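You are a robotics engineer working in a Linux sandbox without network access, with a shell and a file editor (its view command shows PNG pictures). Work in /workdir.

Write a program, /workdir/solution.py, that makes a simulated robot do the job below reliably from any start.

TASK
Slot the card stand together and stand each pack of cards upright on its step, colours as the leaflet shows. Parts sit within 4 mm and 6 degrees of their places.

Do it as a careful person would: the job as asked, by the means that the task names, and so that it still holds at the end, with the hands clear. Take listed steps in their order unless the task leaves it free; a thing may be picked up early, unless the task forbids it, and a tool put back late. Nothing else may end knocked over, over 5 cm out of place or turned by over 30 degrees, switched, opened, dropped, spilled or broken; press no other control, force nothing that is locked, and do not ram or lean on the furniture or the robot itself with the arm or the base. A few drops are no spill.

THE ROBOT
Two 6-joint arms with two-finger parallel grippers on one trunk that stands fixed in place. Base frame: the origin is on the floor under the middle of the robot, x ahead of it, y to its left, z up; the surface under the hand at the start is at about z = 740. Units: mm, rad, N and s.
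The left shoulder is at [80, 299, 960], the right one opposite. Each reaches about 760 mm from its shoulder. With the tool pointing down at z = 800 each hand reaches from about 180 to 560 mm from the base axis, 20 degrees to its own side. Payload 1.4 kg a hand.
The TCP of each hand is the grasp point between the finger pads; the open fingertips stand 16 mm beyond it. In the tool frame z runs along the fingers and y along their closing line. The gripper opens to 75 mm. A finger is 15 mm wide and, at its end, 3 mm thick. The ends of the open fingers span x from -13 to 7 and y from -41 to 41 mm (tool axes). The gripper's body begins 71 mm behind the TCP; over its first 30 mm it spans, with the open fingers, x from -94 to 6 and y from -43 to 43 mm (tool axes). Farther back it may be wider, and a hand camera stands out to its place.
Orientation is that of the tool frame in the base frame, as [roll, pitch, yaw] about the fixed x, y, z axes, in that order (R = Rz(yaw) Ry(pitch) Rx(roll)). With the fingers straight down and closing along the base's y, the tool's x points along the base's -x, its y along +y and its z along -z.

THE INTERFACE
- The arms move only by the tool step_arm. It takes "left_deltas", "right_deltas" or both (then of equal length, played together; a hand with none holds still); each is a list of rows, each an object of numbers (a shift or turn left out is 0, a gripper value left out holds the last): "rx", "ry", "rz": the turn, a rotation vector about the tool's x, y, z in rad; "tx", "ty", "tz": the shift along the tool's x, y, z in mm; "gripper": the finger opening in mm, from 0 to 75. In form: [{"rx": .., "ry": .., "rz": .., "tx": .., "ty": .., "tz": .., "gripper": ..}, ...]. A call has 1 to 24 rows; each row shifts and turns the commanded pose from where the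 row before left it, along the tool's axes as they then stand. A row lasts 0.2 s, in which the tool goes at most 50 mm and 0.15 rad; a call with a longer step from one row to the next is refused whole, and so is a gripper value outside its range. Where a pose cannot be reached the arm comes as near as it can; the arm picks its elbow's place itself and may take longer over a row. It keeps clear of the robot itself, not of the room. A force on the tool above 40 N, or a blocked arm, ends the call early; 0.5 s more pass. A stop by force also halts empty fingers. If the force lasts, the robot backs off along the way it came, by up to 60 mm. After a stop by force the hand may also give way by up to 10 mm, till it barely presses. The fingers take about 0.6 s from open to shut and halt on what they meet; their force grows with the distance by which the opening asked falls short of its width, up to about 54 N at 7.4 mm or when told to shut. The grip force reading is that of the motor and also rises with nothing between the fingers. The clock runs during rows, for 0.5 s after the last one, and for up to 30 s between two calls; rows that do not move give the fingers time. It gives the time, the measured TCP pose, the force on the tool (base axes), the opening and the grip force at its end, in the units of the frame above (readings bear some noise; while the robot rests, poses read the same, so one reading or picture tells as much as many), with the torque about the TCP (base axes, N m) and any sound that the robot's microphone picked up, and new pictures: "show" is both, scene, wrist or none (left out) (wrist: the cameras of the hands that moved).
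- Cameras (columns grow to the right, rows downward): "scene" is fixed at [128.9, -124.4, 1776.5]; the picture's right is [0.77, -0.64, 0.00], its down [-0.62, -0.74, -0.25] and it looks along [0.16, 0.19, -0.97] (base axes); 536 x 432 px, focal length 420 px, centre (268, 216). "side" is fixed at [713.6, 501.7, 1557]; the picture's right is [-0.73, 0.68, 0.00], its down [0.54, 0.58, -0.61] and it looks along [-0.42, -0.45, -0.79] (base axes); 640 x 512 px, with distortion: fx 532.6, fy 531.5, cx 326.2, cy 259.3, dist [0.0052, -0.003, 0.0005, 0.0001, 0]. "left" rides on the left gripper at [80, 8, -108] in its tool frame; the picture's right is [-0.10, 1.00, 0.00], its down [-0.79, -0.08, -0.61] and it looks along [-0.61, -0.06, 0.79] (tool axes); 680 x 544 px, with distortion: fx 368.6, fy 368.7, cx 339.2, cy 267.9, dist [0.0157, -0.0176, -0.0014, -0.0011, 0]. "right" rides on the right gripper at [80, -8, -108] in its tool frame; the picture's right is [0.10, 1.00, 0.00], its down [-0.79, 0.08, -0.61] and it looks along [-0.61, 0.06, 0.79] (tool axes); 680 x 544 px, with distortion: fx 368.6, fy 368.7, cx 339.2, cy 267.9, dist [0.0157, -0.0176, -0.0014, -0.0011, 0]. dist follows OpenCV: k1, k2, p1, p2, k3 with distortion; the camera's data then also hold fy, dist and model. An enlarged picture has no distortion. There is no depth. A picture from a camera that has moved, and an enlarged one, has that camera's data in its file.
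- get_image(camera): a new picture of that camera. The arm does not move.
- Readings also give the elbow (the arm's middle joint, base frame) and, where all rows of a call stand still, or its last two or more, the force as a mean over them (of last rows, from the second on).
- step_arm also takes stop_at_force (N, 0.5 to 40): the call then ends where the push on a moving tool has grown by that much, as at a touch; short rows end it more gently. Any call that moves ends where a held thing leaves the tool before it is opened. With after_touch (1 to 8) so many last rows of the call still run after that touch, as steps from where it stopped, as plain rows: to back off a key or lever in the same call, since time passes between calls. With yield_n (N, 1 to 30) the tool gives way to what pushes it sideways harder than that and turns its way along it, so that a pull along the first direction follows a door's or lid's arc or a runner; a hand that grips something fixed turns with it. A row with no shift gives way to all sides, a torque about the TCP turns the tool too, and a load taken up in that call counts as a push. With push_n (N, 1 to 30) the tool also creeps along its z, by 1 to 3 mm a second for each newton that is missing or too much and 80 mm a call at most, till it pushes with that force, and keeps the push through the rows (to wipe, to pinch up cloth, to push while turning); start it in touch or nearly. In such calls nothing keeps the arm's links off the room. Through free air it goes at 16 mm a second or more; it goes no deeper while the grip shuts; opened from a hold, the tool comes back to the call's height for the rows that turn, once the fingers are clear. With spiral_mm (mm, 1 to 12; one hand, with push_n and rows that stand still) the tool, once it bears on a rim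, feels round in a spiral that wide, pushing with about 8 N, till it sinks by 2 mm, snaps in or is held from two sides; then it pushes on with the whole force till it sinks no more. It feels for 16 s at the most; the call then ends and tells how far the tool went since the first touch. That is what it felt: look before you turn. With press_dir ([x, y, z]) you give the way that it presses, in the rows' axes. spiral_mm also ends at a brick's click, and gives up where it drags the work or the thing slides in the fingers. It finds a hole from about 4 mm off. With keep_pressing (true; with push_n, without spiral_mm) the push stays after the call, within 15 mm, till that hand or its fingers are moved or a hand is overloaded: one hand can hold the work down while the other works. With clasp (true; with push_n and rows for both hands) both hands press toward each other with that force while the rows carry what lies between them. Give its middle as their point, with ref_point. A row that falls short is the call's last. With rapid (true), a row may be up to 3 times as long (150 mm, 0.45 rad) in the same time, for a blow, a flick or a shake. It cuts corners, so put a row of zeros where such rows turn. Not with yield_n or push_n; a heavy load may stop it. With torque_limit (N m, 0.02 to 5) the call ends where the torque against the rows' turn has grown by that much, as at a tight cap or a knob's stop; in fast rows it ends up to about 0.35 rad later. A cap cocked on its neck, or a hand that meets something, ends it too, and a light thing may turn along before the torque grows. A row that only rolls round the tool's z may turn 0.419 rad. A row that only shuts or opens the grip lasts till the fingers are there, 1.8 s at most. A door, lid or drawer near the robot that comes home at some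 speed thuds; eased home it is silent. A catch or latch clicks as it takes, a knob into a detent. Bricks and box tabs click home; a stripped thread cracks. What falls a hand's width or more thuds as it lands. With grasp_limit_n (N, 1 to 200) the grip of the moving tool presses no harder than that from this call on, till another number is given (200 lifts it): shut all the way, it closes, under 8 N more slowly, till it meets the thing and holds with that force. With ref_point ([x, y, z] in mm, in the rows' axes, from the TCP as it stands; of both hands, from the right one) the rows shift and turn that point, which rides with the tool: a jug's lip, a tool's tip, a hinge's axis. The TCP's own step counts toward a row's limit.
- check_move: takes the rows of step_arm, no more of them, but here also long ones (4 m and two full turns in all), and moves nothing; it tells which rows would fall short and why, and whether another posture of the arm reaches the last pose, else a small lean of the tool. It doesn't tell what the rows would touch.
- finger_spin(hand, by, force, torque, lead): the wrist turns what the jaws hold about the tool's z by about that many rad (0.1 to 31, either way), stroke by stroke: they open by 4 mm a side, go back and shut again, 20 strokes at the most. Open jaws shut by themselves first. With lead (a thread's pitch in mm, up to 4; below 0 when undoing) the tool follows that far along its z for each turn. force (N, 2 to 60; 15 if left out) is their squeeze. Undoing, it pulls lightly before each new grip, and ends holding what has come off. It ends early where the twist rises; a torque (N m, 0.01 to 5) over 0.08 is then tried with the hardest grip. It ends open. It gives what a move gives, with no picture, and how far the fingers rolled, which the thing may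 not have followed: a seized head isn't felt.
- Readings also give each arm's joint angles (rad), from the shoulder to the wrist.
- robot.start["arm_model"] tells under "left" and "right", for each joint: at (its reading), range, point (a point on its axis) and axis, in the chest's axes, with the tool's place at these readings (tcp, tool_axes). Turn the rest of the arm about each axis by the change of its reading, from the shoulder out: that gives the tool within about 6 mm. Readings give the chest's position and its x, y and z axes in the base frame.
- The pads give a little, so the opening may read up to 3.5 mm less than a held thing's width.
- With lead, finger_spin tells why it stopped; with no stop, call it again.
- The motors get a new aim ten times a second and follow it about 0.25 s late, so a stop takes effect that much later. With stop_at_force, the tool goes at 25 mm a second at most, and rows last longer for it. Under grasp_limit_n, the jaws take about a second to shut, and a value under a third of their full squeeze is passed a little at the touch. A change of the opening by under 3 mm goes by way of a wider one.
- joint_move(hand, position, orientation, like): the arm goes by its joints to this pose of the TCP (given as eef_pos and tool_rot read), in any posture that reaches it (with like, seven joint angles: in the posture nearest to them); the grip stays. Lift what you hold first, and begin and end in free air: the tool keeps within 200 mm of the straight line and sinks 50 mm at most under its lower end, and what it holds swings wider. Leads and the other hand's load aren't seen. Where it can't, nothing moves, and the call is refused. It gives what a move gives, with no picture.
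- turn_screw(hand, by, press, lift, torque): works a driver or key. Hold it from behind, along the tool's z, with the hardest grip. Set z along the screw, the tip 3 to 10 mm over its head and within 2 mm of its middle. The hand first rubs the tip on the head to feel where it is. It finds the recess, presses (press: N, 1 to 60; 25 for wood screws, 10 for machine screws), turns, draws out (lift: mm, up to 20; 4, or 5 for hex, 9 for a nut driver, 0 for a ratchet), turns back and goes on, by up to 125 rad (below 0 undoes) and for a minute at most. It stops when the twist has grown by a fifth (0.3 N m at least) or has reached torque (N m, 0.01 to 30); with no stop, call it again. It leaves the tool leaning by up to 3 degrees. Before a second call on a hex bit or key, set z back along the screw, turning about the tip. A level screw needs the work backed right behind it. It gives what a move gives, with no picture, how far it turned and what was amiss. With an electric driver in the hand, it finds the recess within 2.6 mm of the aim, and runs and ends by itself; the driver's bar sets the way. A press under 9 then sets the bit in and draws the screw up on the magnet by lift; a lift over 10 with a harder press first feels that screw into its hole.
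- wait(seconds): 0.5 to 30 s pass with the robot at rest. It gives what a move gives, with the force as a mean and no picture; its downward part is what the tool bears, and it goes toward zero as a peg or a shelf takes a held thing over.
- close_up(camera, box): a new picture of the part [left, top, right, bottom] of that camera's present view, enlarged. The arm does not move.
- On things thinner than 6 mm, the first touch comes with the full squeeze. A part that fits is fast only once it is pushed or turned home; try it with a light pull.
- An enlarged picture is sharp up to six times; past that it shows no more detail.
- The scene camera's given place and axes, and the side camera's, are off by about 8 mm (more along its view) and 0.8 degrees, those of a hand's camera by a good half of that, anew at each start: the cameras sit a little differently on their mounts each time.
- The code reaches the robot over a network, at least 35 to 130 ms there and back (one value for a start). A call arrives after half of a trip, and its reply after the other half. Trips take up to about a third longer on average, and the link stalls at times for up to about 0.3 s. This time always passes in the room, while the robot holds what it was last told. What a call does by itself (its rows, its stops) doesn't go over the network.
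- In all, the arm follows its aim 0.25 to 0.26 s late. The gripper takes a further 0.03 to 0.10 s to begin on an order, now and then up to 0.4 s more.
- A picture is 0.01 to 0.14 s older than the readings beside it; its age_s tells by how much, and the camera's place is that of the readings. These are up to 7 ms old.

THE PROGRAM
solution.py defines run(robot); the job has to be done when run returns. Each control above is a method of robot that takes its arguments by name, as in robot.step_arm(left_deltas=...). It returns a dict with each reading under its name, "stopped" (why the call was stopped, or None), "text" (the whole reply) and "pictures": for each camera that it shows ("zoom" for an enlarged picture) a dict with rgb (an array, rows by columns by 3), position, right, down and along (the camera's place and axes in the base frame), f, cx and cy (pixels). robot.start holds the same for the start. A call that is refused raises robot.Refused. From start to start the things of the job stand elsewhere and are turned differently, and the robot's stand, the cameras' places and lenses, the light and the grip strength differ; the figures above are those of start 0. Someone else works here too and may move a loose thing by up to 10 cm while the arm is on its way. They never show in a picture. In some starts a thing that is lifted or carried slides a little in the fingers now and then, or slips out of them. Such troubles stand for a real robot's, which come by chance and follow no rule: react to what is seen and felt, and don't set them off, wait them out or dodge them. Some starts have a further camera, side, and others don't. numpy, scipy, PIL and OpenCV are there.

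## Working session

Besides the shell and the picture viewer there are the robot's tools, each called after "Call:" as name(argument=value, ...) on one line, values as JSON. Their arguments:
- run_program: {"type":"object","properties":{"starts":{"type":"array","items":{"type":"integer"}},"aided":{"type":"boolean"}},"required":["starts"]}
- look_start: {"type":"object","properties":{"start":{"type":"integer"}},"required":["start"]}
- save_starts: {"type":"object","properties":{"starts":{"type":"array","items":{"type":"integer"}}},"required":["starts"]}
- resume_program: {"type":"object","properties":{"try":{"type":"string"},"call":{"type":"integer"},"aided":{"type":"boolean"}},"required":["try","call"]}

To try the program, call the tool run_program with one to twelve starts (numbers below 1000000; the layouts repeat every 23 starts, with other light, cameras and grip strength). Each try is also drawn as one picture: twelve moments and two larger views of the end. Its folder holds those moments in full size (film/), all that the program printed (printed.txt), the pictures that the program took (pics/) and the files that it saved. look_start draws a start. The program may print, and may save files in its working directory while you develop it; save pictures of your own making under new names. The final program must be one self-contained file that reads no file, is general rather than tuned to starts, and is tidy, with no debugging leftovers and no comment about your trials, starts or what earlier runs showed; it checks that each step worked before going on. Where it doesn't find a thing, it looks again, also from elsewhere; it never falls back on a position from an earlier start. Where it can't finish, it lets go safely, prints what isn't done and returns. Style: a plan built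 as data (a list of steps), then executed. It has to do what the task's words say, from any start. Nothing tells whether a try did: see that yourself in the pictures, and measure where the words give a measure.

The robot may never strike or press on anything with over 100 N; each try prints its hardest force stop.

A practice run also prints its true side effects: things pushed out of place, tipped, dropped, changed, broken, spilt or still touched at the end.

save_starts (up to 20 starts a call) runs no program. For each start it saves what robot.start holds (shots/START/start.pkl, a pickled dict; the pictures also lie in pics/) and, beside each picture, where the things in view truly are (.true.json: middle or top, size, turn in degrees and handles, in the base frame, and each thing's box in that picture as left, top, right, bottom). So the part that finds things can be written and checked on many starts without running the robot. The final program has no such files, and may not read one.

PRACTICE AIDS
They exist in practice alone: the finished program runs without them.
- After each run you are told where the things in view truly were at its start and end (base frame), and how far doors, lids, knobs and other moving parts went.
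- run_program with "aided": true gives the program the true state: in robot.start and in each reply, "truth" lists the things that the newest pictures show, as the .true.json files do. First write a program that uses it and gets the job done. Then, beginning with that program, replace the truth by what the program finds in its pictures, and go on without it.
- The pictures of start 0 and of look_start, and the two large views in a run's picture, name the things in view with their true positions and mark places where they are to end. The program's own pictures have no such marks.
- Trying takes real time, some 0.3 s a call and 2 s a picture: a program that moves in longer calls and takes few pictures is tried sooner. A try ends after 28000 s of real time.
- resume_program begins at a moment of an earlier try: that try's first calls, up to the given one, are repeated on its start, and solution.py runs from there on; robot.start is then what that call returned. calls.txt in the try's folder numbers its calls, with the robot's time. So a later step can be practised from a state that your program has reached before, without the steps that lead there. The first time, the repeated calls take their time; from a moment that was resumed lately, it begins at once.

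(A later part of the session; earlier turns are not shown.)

```bash
cd /workdir && cat src/c_vision.py src/d_body.py
```

```text
# ---------------------------------------------------------------- fitting shapes to pictures

SURE_MATCH, FAIR_MATCH = 0.72, 0.5


class View:
    """An undistorted picture with the pose of its camera. Riders are bodies in the camera's frame that block it."""
    BINS = 8

    def __init__(self, picture):
        self.rgb = np.ascontiguousarray(picture["rgb"], np.uint8)
        self.focal = np.array([picture["f"], picture.get("fy", picture["f"])], float)
        self.centre = np.array([picture["cx"], picture["cy"]], float) - 0.5
        if picture.get("dist") is not None:
            lens = np.array([[self.focal[0], 0, self.centre[0]], [0, self.focal[1], self.centre[1]], [0, 0, 1]])
            self.rgb = cv2.undistort(self.rgb, lens, np.array(picture["dist"], float))
        axes = np.column_stack([picture["right"], picture["down"], picture["along"]])
        self.given = pose(Rotation.from_matrix(axes).as_matrix(), picture["position"])
        self.pose = self.given.copy()
        self.size = np.array(self.rgb.shape[1::-1])
        self.tone = 70 * np.log(cv2.GaussianBlur(self.rgb.astype(np.float32), (0, 0), 0.6) + 25)
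        self.riders = []
        self._maps = {}

    def project(self, points):
        local = carry(inverse(self.pose), points)
        return self.centre + self.focal * local[..., :2] / np.maximum(local[..., 2:], 1.0)

    def inside(self, pixels, border=4):
        return np.all((pixels > border) & (pixels < self.size - 1 - border), -1)

    def shows(self, points, bodies):
        """The indices of those points that lie in the picture and that none of the bodies hides."""
        local = carry(inverse(self.pose), points)
        keep = np.flatnonzero(self.inside(self.project(points)) & (local[:, 2] > 20))
        for body in self.riders:
            keep = keep[~body.hides(np.zeros(3), local[keep])]
        for body in bodies:
            keep = keep[~body.hides(self.pose[:3, 3], points[keep])]
        return keep

    def slopes(self, points):
        """How the points' pixels move as the points move."""
        local = carry(inverse(self.pose), points)
        slope = np.zeros((len(points), 2, 3))
        slope[:, 0, 0], slope[:, 1, 1] = self.focal[0], self.focal[1]
        slope[:, :, 2] = -self.focal * local[:, :2] / local[:, 2:]
        return slope / local[:, 2, None, None] @ self.pose[:3, :3].T

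    def read(self, image, pixels):
        flat = pixels.reshape(len(pixels), -1, 2).astype(np.float32)
        values = cv2.remap(image, flat[..., 0], flat[..., 1], cv2.INTER_LINEAR, borderMode=cv2.BORDER_REPLICATE)
        return values.reshape(*pixels.shape[:-1], 3).astype(np.float32)

    def edge_maps(self, blur):
        """For each edge direction, how near each pixel is to a clear edge that runs that way."""
        if 0 not in self._maps:
            smooth = cv2.GaussianBlur(self.tone, (0, 0), 0.8)
            across, down = cv2.Sobel(smooth, cv2.CV_32F, 1, 0) / 8, cv2.Sobel(smooth, cv2.CV_32F, 0, 1) / 8
            uu, vv, uv = (across * across).sum(2), (down * down).sum(2), (across * down).sum(2)
            power = uu + vv + 1e-6
            angles = np.arange(self.BINS) * 2 * np.pi / self.BINS
            self._maps[0] = [(power / (power + 10) * np.clip(((uu - vv) * np.cos(a) + 2 * uv * np.sin(a)) / power, 0, 1)
                              ** 3).astype(np.float32) for a in angles]
        if blur not in self._maps:
            disc = cv2.getStructuringElement(cv2.MORPH_ELLIPSE, (2 * blur - 1,) * 2)
            spread = [cv2.GaussianBlur(cv2.dilate(m, disc), (0, 0), 0.6 * blur) for m in self._maps[0]]
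            self._maps[blur] = np.stack([m - 0.6 * cv2.blur(m, (8 * blur + 9,) * 2) for m in spread])
        return self._maps[blur]


class Samples:
    """Points on those edges of some bodies that a view shows."""

    def __init__(self, view, bodies, others=(), spacing=5.0):
        eye = view.pose[:3, 3]
        points, ways, owners, sources = [], [], [], []
        for index, body in enumerate(bodies):
            edges = body.shape.edges
            sight = unit(carry(inverse(body.pose), eye) - (edges[:, 0] + edges[:, 1]) / 2)
            facing = np.einsum("ekj,ej->ek", edges[:, 2:], sight).max(1) > 0.02
            start, end = carry(body.pose, edges[:, 0]), carry(body.pose, edges[:, 1])
            length = np.minimum(np.linalg.norm(view.project(end) - view.project(start), axis=1), 900)
            count = np.where(facing & (length > 4), np.ceil((length / spacing) ** 0.9), 0).astype(int)
            edge = np.repeat(np.arange(len(edges)), count)
            share = (np.arange(count.sum()) - np.repeat(np.cumsum(count) - count, count) + 1) / (count[edge] + 1)
            points.append(start[edge] + (end - start)[edge] * share[:, None])
            ways.append(unit(end - start)[edge])
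            owners.append(np.full(len(edge), index))
            sources.append(np.c_[edge, share])
        points = np.concatenate(points)
        keep = view.shows(points, (*bodies, *others))
        self.view, self.bodies = view, bodies
        self.owner, self.source = np.concatenate(owners)[keep], np.concatenate(sources)[keep]
        points, ways = points[keep], np.concatenate(ways)[keep]
        self.pixel = view.project(points)
        self.along = unit(view.project(points + 0.1 * ways) - self.pixel)
        self.normal = self.along[:, ::-1] * (1, -1)
        self.bins = np.round(np.arctan2(*self.normal.T[::-1]) / np.pi * View.BINS).astype(int) % View.BINS
        back = np.array([inverse(body.pose) for body in bodies])[self.owner]
        self.local = np.einsum("nij,nj->ni", back[:, :3, :3], points) + back[:, :3, 3]
        self.offset = self.strength = np.zeros((0, 4))

    def points(self):
        frames = np.array([body.pose for body in self.bodies])[self.owner]
        return np.einsum("nij,nj->ni", frames[:, :3, :3], self.local) + frames[:, :3, 3]

    def slopes(self, plays):
        """How the samples' pixels move with the six numbers of each play."""
        points = self.points()
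        slope = self.view.slopes(points)
        blocks = []
        for play in plays:
            sign = np.array([body in play.members for body in self.bodies], float) - (self.view in play.members)
            axes = play.frame[:3, :3]
            swing = np.cross(axes.T[None], (points - play.frame[:3, 3])[:, None]).transpose(0, 2, 1)
            blocks.append(np.concatenate([slope @ axes, slope @ swing], 2) * sign[self.owner, None, None] * play.sigma)
        return np.concatenate(blocks, 2)

    def seek(self, reach):
        """Find the clearest steps in colour across each sample, up to reach pixels from it."""
        if not len(self.pixel):
            return
        steps = np.arange(-reach - 2, reach + 3)
        grid = (self.pixel[:, None, None] + steps[None, :, None, None] * self.normal[:, None, None]
                + np.array([-1.5, 0, 1.5])[None, None, :, None] * self.along[:, None, None])
        tone = self.view.read(self.view.tone, grid).mean(2)
        light = np.exp(tone / 70)
        contrast = np.linalg.norm(tone[:, 2:] - tone[:, :-2], axis=2)[:, 1:-1] / 2
        step = np.linalg.norm(light[:, 2:] - light[:, :-2], axis=2)
        before, here, after = step[:, :-2], step[:, 1:-1], step[:, 2:]
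        strength = np.where((here > before) & (here >= after), contrast ** 3 / (contrast ** 3 + 25), 0)
        offset = steps[2:-2] + np.clip(0.5 * (before - after) / np.minimum(before - 2 * here + after, -1e-6), -1, 1)
        best = np.argsort(-strength * (1 - 0.4 * np.abs(offset) / reach), 1)[:, :4]
        self.offset, self.strength = np.take_along_axis(offset, best, 1), np.take_along_axis(strength, best, 1)

    def misses(self, width):
        """Each sample's distance in pixels to its likeliest edge, and the trust put in that edge."""
        gap = self.offset - np.sum((self.view.project(self.points()) - self.pixel) * self.normal, 1)[:, None]
        like = self.strength * np.exp(-0.5 * (gap / width) ** 2)
        total = like.sum(1) + 1e-12
        return (like * gap).sum(1) / total, total / (total + 0.25)


class Play:
    """Bodies or views that may move as one, by about so many mm and degrees along the axes of a frame."""

    def __init__(self, members, frame, mm, degrees):
        self.members, self.frame = list(members), untwist(twist(frame))
        self.sigma = np.r_[np.broadcast_to(mm, 3), np.broadcast_to(degrees, 3) * DEG]
        self.used = np.zeros(6)
        self.doubt = self.sigma.copy()

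    def move(self, amount):
        self.used += amount
        change = self.frame @ untwist(amount * self.sigma) @ inverse(self.frame)
        for member in self.members:
            member.pose = change @ member.pose


def sweep(view, bodies, places, yaws, count=4):
    """Try the bodies, as one, at every place and yaw on the table. Gives the likeliest moves, the best first."""
    home = inverse(shift(*bodies[0].pose[:2, 3]) @ rot_z(yaw_of(bodies[0].pose)))
    middle, maps, scores = places.mean(0), view.edge_maps(3), []
    offsets = ((places - middle) @ view.pose[:3, :3]).astype(np.float32)
    for yaw in yaws:
        samples = Samples(view, [Body(b.name, b.shape, shift(*middle) @ rot_z(yaw) @ home @ b.pose) for b in bodies])
        pick = RANDOM.permutation(len(samples.pixel))[:160]
        x, y, z = carry(inverse(view.pose), samples.points()[pick]).astype(np.float32).T[:, None] + offsets.T[..., None]
        columns, rows = [np.clip(np.float32(c + 0.5) + np.float32(f) * along / z, 0, n - 1).astype(np.int32)
                         for along, c, f, n in zip((x, y), view.centre, view.focal, view.size)]
        scores.append(maps[samples.bins[pick], rows, columns].sum(1) / max(len(pick), 40))
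    scores, moves = np.array(scores), []
    for _ in range(count):
        turned, placed = np.unravel_index(scores.argmax(), scores.shape)
        moves.append(shift(*places[placed]) @ rot_z(yaws[turned]) @ home)
        scores[np.ix_(np.abs(yaws - yaws[turned]) < 0.2, np.linalg.norm(places - places[placed], axis=1) < 20)] = -1
    return moves


def search(views, bodies, play, others=(), scale=1.0):
    """Move a play, by up to some multiple of its size, to where the bodies' edges best meet those in the views."""
    sets = []
    for view in views:
        samples = Samples(view, bodies, others, 7.0)
        pick = RANDOM.permutation(len(samples.pixel))[:450]
        if len(pick) > 10:
            sets.append((view, samples.pixel[pick], samples.bins[pick], scale * samples.slopes([play])[pick]))
    if not sets:
        return
    slopes = np.concatenate([entry[3] for entry in sets]).reshape(-1, 6)
    power, axes = np.linalg.eigh(2 * slopes.T @ slopes / len(slopes))
    pixels_per_sigma = np.sqrt(np.maximum(power, 1e-9))

    def score(amounts, blur):
        total = 0
        for view, pixel, bins, slope in sets:
            at = (pixel.ravel() + 0.5 + amounts @ slope.reshape(-1, 6).T).astype(np.int32)
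            total = total + view.edge_maps(blur)[bins, np.clip(at[:, 1::2], 0, view.size[1] - 1),
                                                 np.clip(at[:, ::2], 0, view.size[0] - 1)].sum(1)
        return 2 * total / len(slopes) - 0.003 * np.sum(amounts ** 2, 1)

    def distinct(amounts, scores, apart, count):
        left, chosen = amounts[np.argsort(-scores)[:600]], []
        while len(left) and len(chosen) < count:
            chosen.append(left[0])
            left = left[np.linalg.norm((left - left[0]) @ axes * pixels_per_sigma, axis=1) > apart]
        return np.array(chosen)

    blurs = [b for b in (8, 4) if b < pixels_per_sigma.max() / 3] + [2]
    amounts = np.r_[np.zeros((1, 6)), RANDOM.normal(size=(4000, 6)) * RANDOM.uniform(0.4, 1.3, (4000, 1))]
    best = distinct(amounts, score(amounts, blurs[0]), 1.5 * blurs[0], 16)
    for blur in blurs:
        for size in (0.8, 0.6, 0.4, 0.3):
            stride = np.minimum(size * blur / pixels_per_sigma, 0.5)
            tries = best[:, None] + RANDOM.normal(size=(len(best), 40, 6)) * stride @ axes.T
            tries[:, 0] = best
            scores = score(tries.reshape(-1, 6), blur).reshape(len(best), -1)
            best, top = tries[np.arange(len(best)), scores.argmax(1)], scores.max(1)
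        best = distinct(best, top, 0.7 * blur, 8)
    play.move(scale * best[0])


def fit(views, bodies, plays, others=(), widths=(2.5, 1.2, 0.7)):
    """Draw the bodies' edges onto the edges in the views. Gives each body's samples in all and those that match."""
    count = 6 * len(plays)
    for width in widths:
        sets = [Samples(view, bodies, others) for view in views]
        for samples in sets:
            samples.seek(int(2.5 * width + 2))
        slopes = np.concatenate([np.einsum("ni,nij->nj", s.normal, s.slopes(plays)) for s in sets])
        for narrowing in (1.0, 1.0, 0.85, 0.85, 0.7, 0.7):
            gap, trust = np.concatenate([samples.misses(width * narrowing) for samples in sets], 1)
            weighted = slopes.T * trust / (0.6 + 0.6 * width) ** 2
            firmness = weighted @ slopes + np.eye(count)
            step = np.linalg.solve(firmness, weighted @ gap - np.concatenate([play.used for play in plays]))
            for play, amount in zip(plays, step.reshape(-1, 6)):
                play.move(1.3 * amount)
    for play, doubt in zip(plays, np.sqrt(np.diag(np.linalg.inv(firmness))).reshape(-1, 6)):
        play.doubt = doubt * play.sigma
    owner = np.concatenate([samples.owner for samples in sets])
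    met = np.concatenate([samples.misses(0.8)[1] > 0.5 for samples in sets])
    return {body: np.array([np.sum(owner == k), np.sum(met[owner == k])]) for k, body in enumerate(bodies)}


def match(views, bodies, loose, tight=(), others=(), judged=None):
    """Search over the loose plays, then fit all plays; widen the search while the result is poor.

    Gives the least share of matching edge samples among the judged sets of bodies.
    """
    movers, plays = [*views, *bodies], [*loose, *tight]
    home, results = [mover.pose for mover in movers], []
    for scale in (1.0, 0.6, 1.6, 2.5):
        for mover, frame in zip(movers, home):
            mover.pose = frame
        for play in plays:
            play.used = np.zeros(6)
        for play in loose:
            sought = [body for body in bodies if body in play.members] or bodies
            for narrowing in (1.0, 0.3):
                search(views, sought, play, [*others, *(b for b in bodies if b not in sought)], scale * narrowing)
        counts = fit(views, bodies, plays, others)
        totals = [sum(counts[body] for body in group) for group in judged or [bodies]]
        shares = [matched / max(samples, 40) for samples, matched in totals]
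        results.append((sum(shares), min(shares), [mover.pose for mover in movers]))
        if min(shares) > SURE_MATCH:
            break
    _, share, frames = max(results, key=lambda result: result[0])
    for mover, frame in zip(movers, frames):
        mover.pose = frame
    shot(views, bodies, others, np.array([r[1] for r in results]), np.ravel(totals))  #D
    return share


def colour(views, points, bodies):
    """The middling colour of those points that the views show, as its difference from grey."""
    seen = [view.read(view.tone, view.project(points[shown]))
            for view in views for shown in [view.shows(points, bodies)] if len(shown)]
    tone = np.median(np.concatenate(seen), 0) if seen else np.zeros(3)
    return tone - tone.mean()


# ---------------------------------------------------------------- the arms' build
# Joints, from the shoulder out: pan, shoulder, elbow, wrist pitch, wrist yaw, roll. Side is 1 on the left, else -1.

LOWEST = np.array([-1.5, -1.2, 0.42, -1.536, -1.536, -2.059])
HIGHEST = np.array([1.5, 1.9, 2.75, 1.536, 1.536, 2.059])
JOINT_AXES = (2, 1, 1, 1, 0, 2)
UPPER_ARM, FOREARM, ELBOW_SET, WRIST = 264.0, 245.0, 60.0, 74.0
TOOL = np.array([44.0, 0.0, 166.3])
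DOWN = pose(np.diag([-1.0, 1.0, -1.0]))
LINKS = {1: Shape(box(-33, 33, -45, 45, -30, 297)),
         2: Shape(box(-88, 33, -45, 45, -33, 70), box(-88, -32, -38, 38, 70, 275)),
         3: Shape(box(-70, 35, -35, 35, -30, 104)),
         5: Shape(box(-73, -15, -29, 29, -190, -101), box(-15, 70, -10, 10, -135, -118),
                  box(64, 106, -24, 24, -140, -96))}
FIXTURES = [Body("table", Shape(box(190, 1000, -800, 800, TABLE - 100, TABLE))),
            Body("trunk", Shape(box(-80, 190, -420, 420, 800, 895), box(-65, 10, -35, 35, 895, 1600))),
            Body("bounds", Shape(box(-300, 1000, -800, -690, 700, 1600), box(-300, 1000, 690, 800, 700, 1600)))]
UNSEEN = Body("whatever stands on the table", Shape(box(330, 1000, -600, 600, TABLE, TABLE + 190)))


def shoulder(side):
    return np.array([60.0, 300.0 * side, 960.0])


def link_frames(side, joints):
    """The frame after each joint, the last moved on to the TCP. Takes one posture or an array of them."""
    joints = np.asarray(joints, float)
    starts = (shoulder(side), (20, 0, 0), (0, 0, UPPER_ARM), (-ELBOW_SET, 0, FOREARM), (0, 0, WRIST), (0, 0, 0))
    frames = [np.eye(4)]
    for index, (axis, start) in enumerate(zip(JOINT_AXES, starts)):
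        step = np.broadcast_to(shift(*start), joints.shape[:-1] + (4, 4)).copy()
        a, b, angle = (axis + 1) % 3, (axis + 2) % 3, joints[..., index]
        step[..., a, a] = step[..., b, b] = np.cos(angle)
        step[..., b, a], step[..., a, b] = np.sin(angle), -np.sin(angle)
        frames.append(frames[-1] @ step)
    return frames[1:-1] + [frames[-1] @ shift(*TOOL)]


def forward(side, joints):
    return link_frames(side, joints)[-1]


def backward(side, tool):
    """The joints that put the TCP at a pose, or at each of an array of poses. Out of reach, the elbow is straight."""
    axes = tool[..., :3, :3]
    wrist = tool[..., :3, 3] - axes @ TOOL - shoulder(side)
    pan = np.arctan2(wrist[..., 1], wrist[..., 0])
    cos, sin = np.cos(pan)[..., None], np.sin(pan)[..., None]
    outward, across = cos * axes[..., 0, :] + sin * axes[..., 1, :], cos * axes[..., 1, :] - sin * axes[..., 0, :]
    pitch = np.arctan2(outward[..., 2], axes[..., 2, 2]) % (2 * np.pi)
    out = np.hypot(wrist[..., 0], wrist[..., 1]) - 20 - WRIST * np.sin(pitch)
    up = wrist[..., 2] - WRIST * np.cos(pitch)
    forearm = np.hypot(ELBOW_SET, FOREARM)
    bend = np.arccos(np.clip((out ** 2 + up ** 2 - UPPER_ARM ** 2 - forearm ** 2) / (2 * UPPER_ARM * forearm), -1, 1))
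    lean = np.arctan2(out, up) - np.arctan2(forearm * np.sin(bend), UPPER_ARM + forearm * np.cos(bend))
    elbow = bend + np.arctan2(ELBOW_SET, FOREARM)
    return np.stack([pan, lean, elbow, pitch - lean - elbow, -np.arcsin(np.clip(across[..., 2], -1, 1)),
                     np.arctan2(across[..., 0], across[..., 1])], -1)


def jacobian(side, joints):
    """How the TCP shifts and turns, along its own axes, with each joint."""
    frames = link_frames(side, joints)
    local = inverse(frames[-1]) @ np.array(frames[:-1] + [frames[-1] @ shift(*-TOOL)])
    axes = local[np.arange(6), :3, JOINT_AXES]
    return np.c_[np.cross(local[:, :3, 3], axes), axes].T


def leeway(joints):
    """How far the joint that is nearest to its limit is from it."""
    return np.minimum(joints - LOWEST, HIGHEST - joints).min(-1)


@lru_cache(maxsize=None)
def hand_shape(opening, fingers=True):
    """The gripper in the tool's frame; its edges are those of the fingers that its own camera sees."""
    prisms, edges = [box(-94, 6, -43, 43, -101, -68)], []
    for side in (-1, 1):
        slices = [(3.5, [(6.5, 16), (-6, 16), (-10, 8.5), (-21, -4), (6.5, -4)]),
                  (8, [(6.5, -4), (-21, -4), (-38, -23), (6.5, -23)]),
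                  (15, [(6.5, -23), (-38, -23), (-55, -42), (6.5, -42)]),
                  (22, [(6.5, -42), (-55, -42), (-92, -62), (-92, -75), (6.5, -75)])]
        for thickness, outline in slices if fingers else ():
            prisms.append(Prism(1, *sorted(side * (opening / 2 + np.array([0, thickness]))), outline))
        for ends in (((-10, -0.4, 8.5), (-38, 1.0, -23.4)), ((6.5, 2.86, 10), (6.5, 5.34, -4)),
                     ((6.5, 7.22, -14), (6.5, 18.93, -42))):
            edges.append([(x, side * (y + opening / 2), z) for x, y, z in ends] + [(0.6, 0, -0.8)] * 2)
    return Shape(*prisms, edges=np.array(edges))
```

```bash
cd /workdir && cat src/e_arm.py src/f_bench.py
```

```text
# ---------------------------------------------------------------- cameras and arms

class Trouble(Exception):
    """A step did not go as planned."""


class Lost(Trouble):
    """A group of things is not where it was."""

    def __init__(self, group):
        super().__init__(f"the {group[0].name} is not where it was")
        self.group = group


class Camera:
    """One of the robot's cameras. Its pose is the best guess of where it truly is."""

    def __init__(self, robot, name):
        self.robot, self.name = robot, name
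        self.whole = View(robot.start["pictures"][name])
        self.pose = self.whole.given.copy()

    def look(self, points=None, border=12):
        """A new picture, enlarged round the points if there are any."""
        self.whole.pose, size = self.pose, self.whole.size
        share = 1.0
        if points is not None:
            pixels = np.clip(self.whole.project(points), 0, size)
            low, high = pixels.min(0) - border, pixels.max(0) + border
            share = max(((high - low) / size).max(), 0.17)
        if share > 0.85:
            view = View(self.robot.get_image(camera=self.name)["pictures"][self.name])
        else:
            first = np.clip((low + high - share * size) / 2, 0, (1 - share) * size)
            frame = [int(value) for value in (*first, *(first + share * size))]
            view = View(self.robot.close_up(camera=self.name, box=frame)["pictures"]["zoom"])
        view.pose = self.pose.copy()
        return view


class Calibration:
    """How far the tool truly lies from its reading: a Gaussian process over postures, taught by the hand's camera."""
    JOINT_OFFSETS = np.array([1.0, 1.0, 1.0, 2.2, 2.2, 2.2]) * DEG
    JOINT_GIVE = np.array([0.3, 0.5, 0.5, 0.8, 0.8, 0.5]) * DEG
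    WORLD = np.array([14, 14, 3, 0.3 * DEG, 0.3 * DEG, 0.8 * DEG])
    MOUNT = np.array([1.5, 1.5, 1.5, 0.4 * DEG, 0.4 * DEG, 0.4 * DEG])
    NOISE = np.array([1.5, 1.5, 1.0, 0.25 * DEG, 0.25 * DEG, 0.25 * DEG])

    def __init__(self, side):
        self.side, self.marks = side, []

    def causes(self, joints):
        frame, moves = shift(-450, 0, -TABLE) @ forward(self.side, joints), jacobian(self.side, joints)
        back = frame[:3, :3].T
        world = np.block([[back, back @ np.cross(np.eye(3), frame[:3, 3]).T], [0 * back, back]])
        return joints, np.c_[moves * self.JOINT_OFFSETS, world * self.WORLD, np.diag(self.MOUNT)], moves * self.JOINT_GIVE

    @staticmethod
    def kinship(one, other):
        return one[1] @ other[1].T + np.exp(-np.sum((one[0] - other[0]) ** 2)) * one[2] @ other[2].T

    def learn(self, joints, error, doubt):
        self.marks = [mark for mark in self.marks if np.linalg.norm(mark[0][0] - joints) > 0.1]
        self.marks.append((self.causes(joints), error, self.NOISE + 2 * doubt))
        causes, errors, noises = zip(*self.marks)
        self.weights = np.linalg.inv(np.block([[self.kinship(a, b) for b in causes] for a in causes])
                                     + np.diag(np.ravel(noises) ** 2))
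        self.errors = np.ravel(errors)

    def guess(self, joints):
        """The likeliest error at a posture, along the tool's axes, and the doubt about it."""
        here = self.causes(joints)
        spread = self.kinship(here, here)
        if not self.marks:
            return np.zeros(6), np.sqrt(np.diag(spread))
        links = np.hstack([self.kinship(here, mark[0]) for mark in self.marks])
        return links @ self.weights @ self.errors, np.sqrt(np.diag(spread - links @ self.weights @ links.T))


class Arm:
    """One arm. Postures are in the terms of its readings; tool poses are where the tool truly is."""
    STICTION = np.array([0.007, 0.024, -0.012, -0.013, 0.013, 0.011])
    STIFFNESS = np.array([80e3, 80e3, 80e3, 10e3, 10e3, 10e3])
    STRIDE, SWING, ROWS = 36.0, 0.13, 24
    ROOM = 32.0

    def __init__(self, robot, name):
        self.robot, self.name, self.side = robot, name, 1 if name == "left" else -1
        self.note(robot.start)
        self.aim, self.sag = self.joints.copy(), np.zeros(6)
        self.camera = Camera(robot, name)
        self.mount = inverse(forward(self.side, self.joints)) @ self.camera.pose
        self.calibration, self.residue = Calibration(self.side), np.eye(4)
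        self.held, self.hold = None, None

    def note(self, reply):
        axes = Rotation.from_euler("xyz", reply[self.name + "_tool_rot"]).as_matrix()
        self.joints = backward(self.side, pose(axes, reply[self.name + "_eef_pos"]))
        self.opening = float(reply[self.name + "_grip_width"])
        self.force = np.array(reply[self.name + "_contact_force"])

    def correction(self, joints):
        return untwist(self.calibration.guess(joints)[0]) @ self.residue

    def tool(self):
        return forward(self.side, self.joints) @ self.correction(self.joints)

    def posture(self, tool):
        joints = backward(self.side, tool)
        for _ in range(3):
            joints = backward(self.side, tool @ inverse(self.correction(joints)))
        return joints

    def saw_itself(self, view, doubt):
        """Take in where a fitted view of the hand's camera shows the tool to be."""
        error = inverse(forward(self.side, self.joints)) @ view.pose @ inverse(self.mount)
        self.calibration.learn(self.joints, twist(error), doubt)
        self.residue = inverse(untwist(self.calibration.guess(self.joints)[0])) @ error

    def look(self, points=None, border=12):
        self.camera.pose = self.tool() @ self.mount
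        view = self.camera.look(points, border)
        view.riders = self.riders(round(self.opening))
        return view

    def riders(self, opening):
        """The hand, somewhat enlarged, in its own camera's frame."""
        return [Body("hand", hand_shape(opening + grow), inverse(self.mount) @ shift(z=2)) for grow in (-3, 3)]

    def bodies(self, tool=None):
        """The links and the hand, with the tool where it is or at another pose."""
        frames = link_frames(self.side, backward(self.side, self.tool() if tool is None else tool))
        return [Body("link", shape, frames[k]) for k, shape in (*LINKS.items(), (5, hand_shape(round(self.opening))))]

    def room(self, tools, bodies, opening=None, load=None):
        """The distance from the bodies to the arm, and to a load (studs in the tool's frame), at each tool pose."""
        frames = link_frames(self.side, backward(self.side, np.asarray(tools)))
        hand = hand_shape(round(self.opening if opening is None else opening))
        parts = [(k, LINKS[k].studs) for k in (2, 3, 5)] + [(5, hand.studs)] + ([] if load is None else [(5, load)])
        return room(np.concatenate([spread(frames[k], studs) for k, studs in parts], -2), bodies)

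    def run(self, postures, opening=None):
        """Send the arm through the postures."""
        rows, last = [], self.aim
        for aim in np.clip(np.array(postures) - self.sag, LOWEST - 0.04, HIGHEST):
            for count in range(1, 200):
                frames = forward(self.side, np.linspace(last, aim, count + 1))
                steps = np.array([twist(inverse(a) @ b) for a, b in zip(frames, frames[1:])])
                if np.all(np.linalg.norm(steps.reshape(-1, 2, 3), axis=2) < (self.STRIDE, self.SWING)):
                    break
            rows += [dict(zip(("tx", "ty", "tz", "rx", "ry", "rz"), map(float, step))) for step in steps]
            last = aim
        if opening is not None:
            rows[0]["gripper"] = float(opening)
        for first in range(0, len(rows), self.ROWS):
            reply = self.robot.step_arm(**{self.name + "_deltas": rows[first:first + self.ROWS]})
            self.note(reply)
            if self.held:
                self.held.pose = self.tool() @ self.hold
            if reply["stopped"] or "out of reach" in reply["text"]:
                self.aim = self.joints - self.sag
                raise Trouble(f"the {self.name} arm stopped: {reply['stopped'] or 'out of reach'}")
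        self.aim = last

    def grip(self, opening):
        self.run([self.aim + self.sag] * 3, opening)

    def take(self, body):
        """Reckon from now on with a body in the fingers."""
        self.held, self.hold = body, inverse(self.tool()) @ body.pose

    def load_sag(self):
        """How far the joints give under the weight of the held body."""
        weight = self.tool()[2, :3] * -WEIGHTS[self.held.shape]
        lever = (inverse(self.tool()) @ self.held.middle())[:3, 3]
        return jacobian(self.side, self.joints).T @ np.r_[weight, np.cross(lever, weight)] / self.STIFFNESS

    def let_go(self, opening):
        """Stop pressing, and open the fingers."""
        if self.held:
            self.sag, self.held = self.sag - self.load_sag(), None
        self.run([self.joints] * 2)
        self.grip(opening)

    def shake(self, postures, sizes):
        """Go through the postures with a fine tremor, which keeps the joints from sticking."""
        beats = np.broadcast_to(sizes, len(postures)) * (-1) ** np.arange(len(postures))
        self.run([*(np.array(postures) + beats[:, None] * self.STICTION), postures[-1]])

    def line(self, tool, stride):
        """Postures along the straight way from the present aim to a tool pose."""
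        start, end = forward(self.side, self.aim + self.sag), forward(self.side, self.posture(tool))
        way = twist(inverse(start) @ end)
        count = int(max(np.linalg.norm(way[:3]), 150 * np.linalg.norm(way[3:])) / stride) + 1
        return [backward(self.side, start @ untwist(way * k / count)) for k in range(1, count + 1)]

    def glide(self, tool, stride=2.5, tremor=1.2):
        self.shake(self.line(tool, stride), tremor)

    def settle(self, tool, within=1.0, tries=4):
        """Come to rest at a tool pose nearby, in free air, and learn how far the joints sag there."""
        goal = self.posture(tool)
        for _ in range(tries):
            way = self.line(tool, 4.0)
            self.shake(way + [goal] * 21, np.r_[np.full(len(way), 1.4), np.linspace(1.4, 0.2, 21)])
            miss = twist(inverse(forward(self.side, goal)) @ forward(self.side, self.joints))
            miss = np.linalg.norm(miss[:3]) + 40 * np.linalg.norm(miss[3:])
            self.sag = self.sag + (self.joints - goal) * np.interp(miss, (1.0, 4.0), (0.35, 1.0))
            log('   settle', self.name, round(miss, 2), 'sag', self.sag * 1000)  #D
            if miss < within:
                break

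    def travel(self, tool, bodies, opening=None):
        """Go to a tool pose by the shortest way that keeps clear of the bodies."""
        self.residue = np.eye(4)
        start, goal = self.joints, self.posture(tool)
        load = carry(self.hold, self.held.shape.studs) if self.held else None
        widest = max(self.opening, opening or 0)
        stops = (start + RANDOM.uniform(0, 1, (300, 1)) * (goal - start)
                 + RANDOM.normal((0, -0.15, -0.05, 0, 0, 0), 0.25, (300, 6)) * RANDOM.uniform(0.2, 1.6, (300, 1)))
        ends = forward(self.side, [start, goal])
        backed = [backward(self.side, shift(z=up) @ ends @ shift(z=-back)) for up, back in product((0, 35, 70), (0, 45))]
        stops = np.concatenate([*backed[1:], stops])
        stops = np.r_[[start, goal], stops[leeway(stops) > 0.08][:120]]
        errors = np.array([self.calibration.guess(stop)[0] for stop in stops])

        def rooms(postures, shifts):
            return self.room(forward(self.side, postures) @ np.array(list(map(untwist, shifts))), bodies, widest, load)

        free = rooms(stops, errors)

        def clear(a, b):
            count = int(np.linalg.norm(stops[a] - stops[b]) / 0.06) + 3
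            postures = np.linspace(stops[a], stops[b], count)
            near_ends = free[:2] - 4 + 60 * np.linalg.norm(postures[:, None] - stops[:2], axis=2)
            return np.all(rooms(postures, np.linspace(errors[a], errors[b], count)) >= np.minimum(near_ends.min(1), self.ROOM))

        usable = (free > self.ROOM) | (np.arange(len(stops)) < 2)
        lengths = (np.linalg.norm(stops[:, None] - stops, axis=2) + 0.1) * np.outer(usable, usable)
        passed = set()
        for _ in range(250):
            before, way = dijkstra(lengths, indices=1, return_predecessors=True)[1], [0]
            while way[-1] > 1 or len(way) == 1:
                way.append(before[way[-1]])
            if way[-1] < 0:
                break
            for leg in set(zip(way, way[1:])) - passed:
                if not clear(*leg):
                    lengths[leg] = lengths[leg[::-1]] = 0
                    break
                passed.add(leg)
            else:
                log('   travel', self.name, 'via', len(way) - 2, 'checks', _, 'ends', free[:2], 'goal', goal)  #D
                corners = stops[way]
                ease = [goal + unit(corners[-2] - goal) * min(0.04, np.linalg.norm(corners[-2] - goal))]
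                return self.run([*corners[1:-1], *ease, goal], opening)
        raise Trouble(f"no free way for the {self.name} arm")


# ---------------------------------------------------------------- knowing where things are

def grid_places(xs, ys):
    return np.stack(np.meshgrid(xs, ys, 0.0), -1).reshape(-1, 3)


def on_table(group, mm, degrees):
    """The play of a group that may slide and turn on the table."""
    return Play(group, shift(*group[0].pose[:3, 3]), (mm, mm, 0.01), (0.001, 0.001, degrees))


def rattle(part, degrees):
    """The play of a part that stands in a slot or a holder."""
    if part.shape is CHEEK:
        return Play([part], part.pose @ shift(z=-6), (0.5, 0.3, 0.3), (degrees, 0.1, 0.3))
    return Play([part], part.pose @ shift(z=10), (0.5, 1.0, 0.3), (0.1, degrees, 0.5))


class Bench:
    """The robot and what it knows of the things on the table."""

    def __init__(self, robot):
        self.arms = [Arm(robot, "left"), Arm(robot, "right")]
        self.scene = Camera(robot, "scene")
        self.groups = kit()
        self.stand, self.base = self.groups["stand"], self.groups["stand"][0]
        self.found = []
        self.stripes, self.overviews = None, []

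    def other(self, arm):
        return self.arms[arm is self.arms[0]]

    def arm_beside(self, group):
        return self.arms[int(group[0].pose[1, 3] < self.base.pose[1, 3])]

    def group_of(self, body):
        return next((group for group in self.groups.values() if body in group), None)

    def things(self, *but):
        return [body for group in self.found for body in group if body not in but]

    def obstacles(self, arm, *but):
        other = self.other(arm)
        unknown = [UNSEEN] if len(self.found) < len(self.groups) else []
        return FIXTURES + unknown + self.things(*but) + other.bodies() + ([other.held] if other.held else [])

    def park(self, arm):
        tool = shift(250, 460 * arm.side, 1030 + (40 if arm.held else 0)) @ rot_z(0.5 * arm.side) @ rot_y(-0.35) @ DOWN
        if np.linalg.norm(arm.posture(tool) - arm.joints) > 0.15:
            arm.travel(tool, self.obstacles(arm))

    def find(self, group):
        """Seek a group all over the table with the scene camera. Gives an enlarged view of it."""
        for arm in self.arms:
            self.park(arm)
        self.found = [known for known in self.found if known is not group]
        others = self.things() + [body for arm in self.arms for body in arm.bodies()]
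        places = grid_places(np.arange(240, 900, 8.0), np.arange(-520, 521, 8.0))
        places = places[room(places[:, None] + (0, 0, TABLE + 10), self.things()) > 50]
        yaws = (np.arange(-180, 180, 5) if group is self.stand else np.arange(-48, 49, 4)) * DEG
        whole, home = self.scene.look(), [body.pose for body in group]
        self.found.append(group)
        for move in sweep(whole, group, places, yaws):
            for body, frame in zip(group, home):
                body.pose = move @ frame
            view = self.scene.look(np.concatenate([body.studs() for body in group]))
            if group == [self.base]:
                self.face_base(view)
            lens = Play([view], shift(*group[0].pose[:3, 3]), (0.01, 0.01, 12), (0.8, 0.8, 0.001))
            if match([view], group, [on_table(group, 6, 3)], [lens], others) > FAIR_MATCH:
                return view
        for body, frame in zip(group, home):
            body.pose = frame
        raise Trouble(f"the {group[0].name} is not to be seen")

    def face_base(self, view):
        """Of the base's four like-looking turns, take the one whose slots lie on the dark ones in the view."""
        floors = [(x, y, 0) for front, back in TABS for x in np.arange(front + 2, back - 1) for y in (-45, 45)]
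        home, results = self.base.pose, []
        for quarter in range(4):
            self.base.pose = home @ rot_z(quarter * np.pi / 2)
            search([view], [self.base], on_table(self.stand, 6, 3))
            results.append((view.read(view.tone, view.project(carry(self.base.pose, floors))).mean(), self.base.pose))
        self.base.pose = min(results, key=lambda result: result[0])[1]

    def survey(self):
        """Find everything from above, and read the colours of the packs, front to back, off the leaflet."""
        leaflet, view = self.groups["leaflet"][0], self.find(self.groups["leaflet"])
        self.stripes = np.array([colour([view], carry(leaflet.pose, points), ()) for points in LEAFLET_STRIPES])
        groups = [self.groups["pack tray"], self.groups["slat tray"], self.stand]
        self.overviews = [self.find(group) for group in groups]
        for view in self.overviews:
            view.pose = self.scene.pose
        lens = Play([self.scene, *self.overviews], shift(*self.base.pose[:3, 3]), (0.01, 0.01, 12), (0.8, 0.8, 0.001))
        match(self.overviews, self.things(leaflet), [on_table(group, 2, 1) for group in groups], [lens], judged=groups)

    def colour_of(self, part):
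        """The colour of a pack's plain top, or of a slat's faces."""
        levels = [(0, 90.2)] if part.shape is PACK else [(x, z) for x in (-3.2, 3.2) for z in range(30, 82, 5)]
        points = [(x, y, z) for x, z in levels for y in range(-55, 56, 5)]
        return colour(self.overviews, carry(part.pose, points), self.things())

    def viewpoint(self, arm, points, bearing, height, distance, avoid=()):
        """A tool pose from which the hand's camera sees the points, near a given bearing, height angle and distance."""
        middle = (points.min(0) + points.max(0)) / 2
        strays = RANDOM.normal(size=(1500, 4)) * RANDOM.uniform(0, 1.6, (1500, 1))
        strays = strays[np.argsort(np.linalg.norm(strays, axis=1))]
        view = arm.camera.whole
        view.riders = arm.riders(75)
        obstacles = [body for body in FIXTURES + self.things() + (list(avoid) or self.other(arm).bodies())]
        for around, above, away, roll in (bearing, height, distance, 0) + strays * (18 * DEG, 10 * DEG, 45, 25 * DEG):
            view.pose = (shift(*middle) @ rot_z(around) @ rot_y(-np.pi / 2 - above) @ shift(z=-away)
                         @ rot_z(roll - np.pi / 2) @ rot_x(-15 * DEG))
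            tool = view.pose @ inverse(arm.mount)
            if (leeway(backward(arm.side, tool)) > 0.18 and arm.room(tool, obstacles, 75) > 50
                    and len(view.shows(points, ())) > 0.85 * len(points)):
                log('   viewpoint', arm.name, round(around / DEG), round(above / DEG), round(away), round(roll / DEG))  #D
                return tool
        raise Trouble(f"the {arm.name} hand finds no place to look from")

    def look_over(self, arm, group, height=55 * DEG):
        """Look at a group from a distance, which teaches the arm where it truly is."""
        points = group[0].studs()
        home = shoulder(arm.side) - points.mean(0)
        arm.travel(self.viewpoint(arm, points, np.arctan2(home[1], home[0]), height, 380), self.obstacles(arm), 75)
        return self.locate(arm, group)

    def fit_mount(self, arm):
        """Find where the hand's camera sits by the look of its own fingers."""
        views, hands = [], []
        for index, opening in enumerate((18, 44, 75)):
            arm.grip(opening)
            shape = hand_shape(round(arm.opening, 1))
            views.append(arm.look(carry(arm.tool(), shape.edges[:, :2].reshape(-1, 3)), 35))
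            apart = arm.mount @ shift(3000 * index) @ inverse(arm.mount)
            views[-1].pose, views[-1].riders = apart @ arm.mount, []
            hands.append(Body("fingers", Shape(box(-60, -59, 0, 1, -90, -89), edges=shape.edges), apart))
        if match(views, hands, [Play(views, arm.mount, (3, 3, 7), 0.0001)]) < FAIR_MATCH:
            raise Trouble(f"the {arm.name} camera does not see its fingers")
        log('   mount', arm.name, (views[0].pose - arm.mount)[:3, 3])  #D
        arm.mount = views[0].pose

    def locate(self, arm, group, part=None, slid=1.0):
        """Tell from the hand's own camera where the tool is with respect to a group, and how a part stands in it."""
        view = arm.look()
        doubt = arm.calibration.guess(arm.joints)[1]
        hand = Play([view], arm.tool(), doubt[:3] + 1.5, doubt[3:] / DEG + 0.3)
        loose = [hand, on_table(group, slid, slid / 2)] + ([rattle(part, 2.0)] if part else [])
        tight = [on_table(known, 1.0, 0.4) for known in self.found if known is not group]
        bodies = self.things(*self.groups["leaflet"])
        home = [body.pose for body in bodies]
        if match([view], bodies, loose, tight, self.other(arm).bodies(), [group]) < FAIR_MATCH:
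            for body, frame in zip(bodies, home):
                body.pose = frame
            raise Lost(group)
        log('   located', arm.name, 'moved', twist(inverse(arm.tool()) @ view.pose @ inverse(arm.mount)) / SIX, 'prior', hand.sigma / SIX)  #D
        arm.saw_itself(view, hand.doubt)
        return view
```

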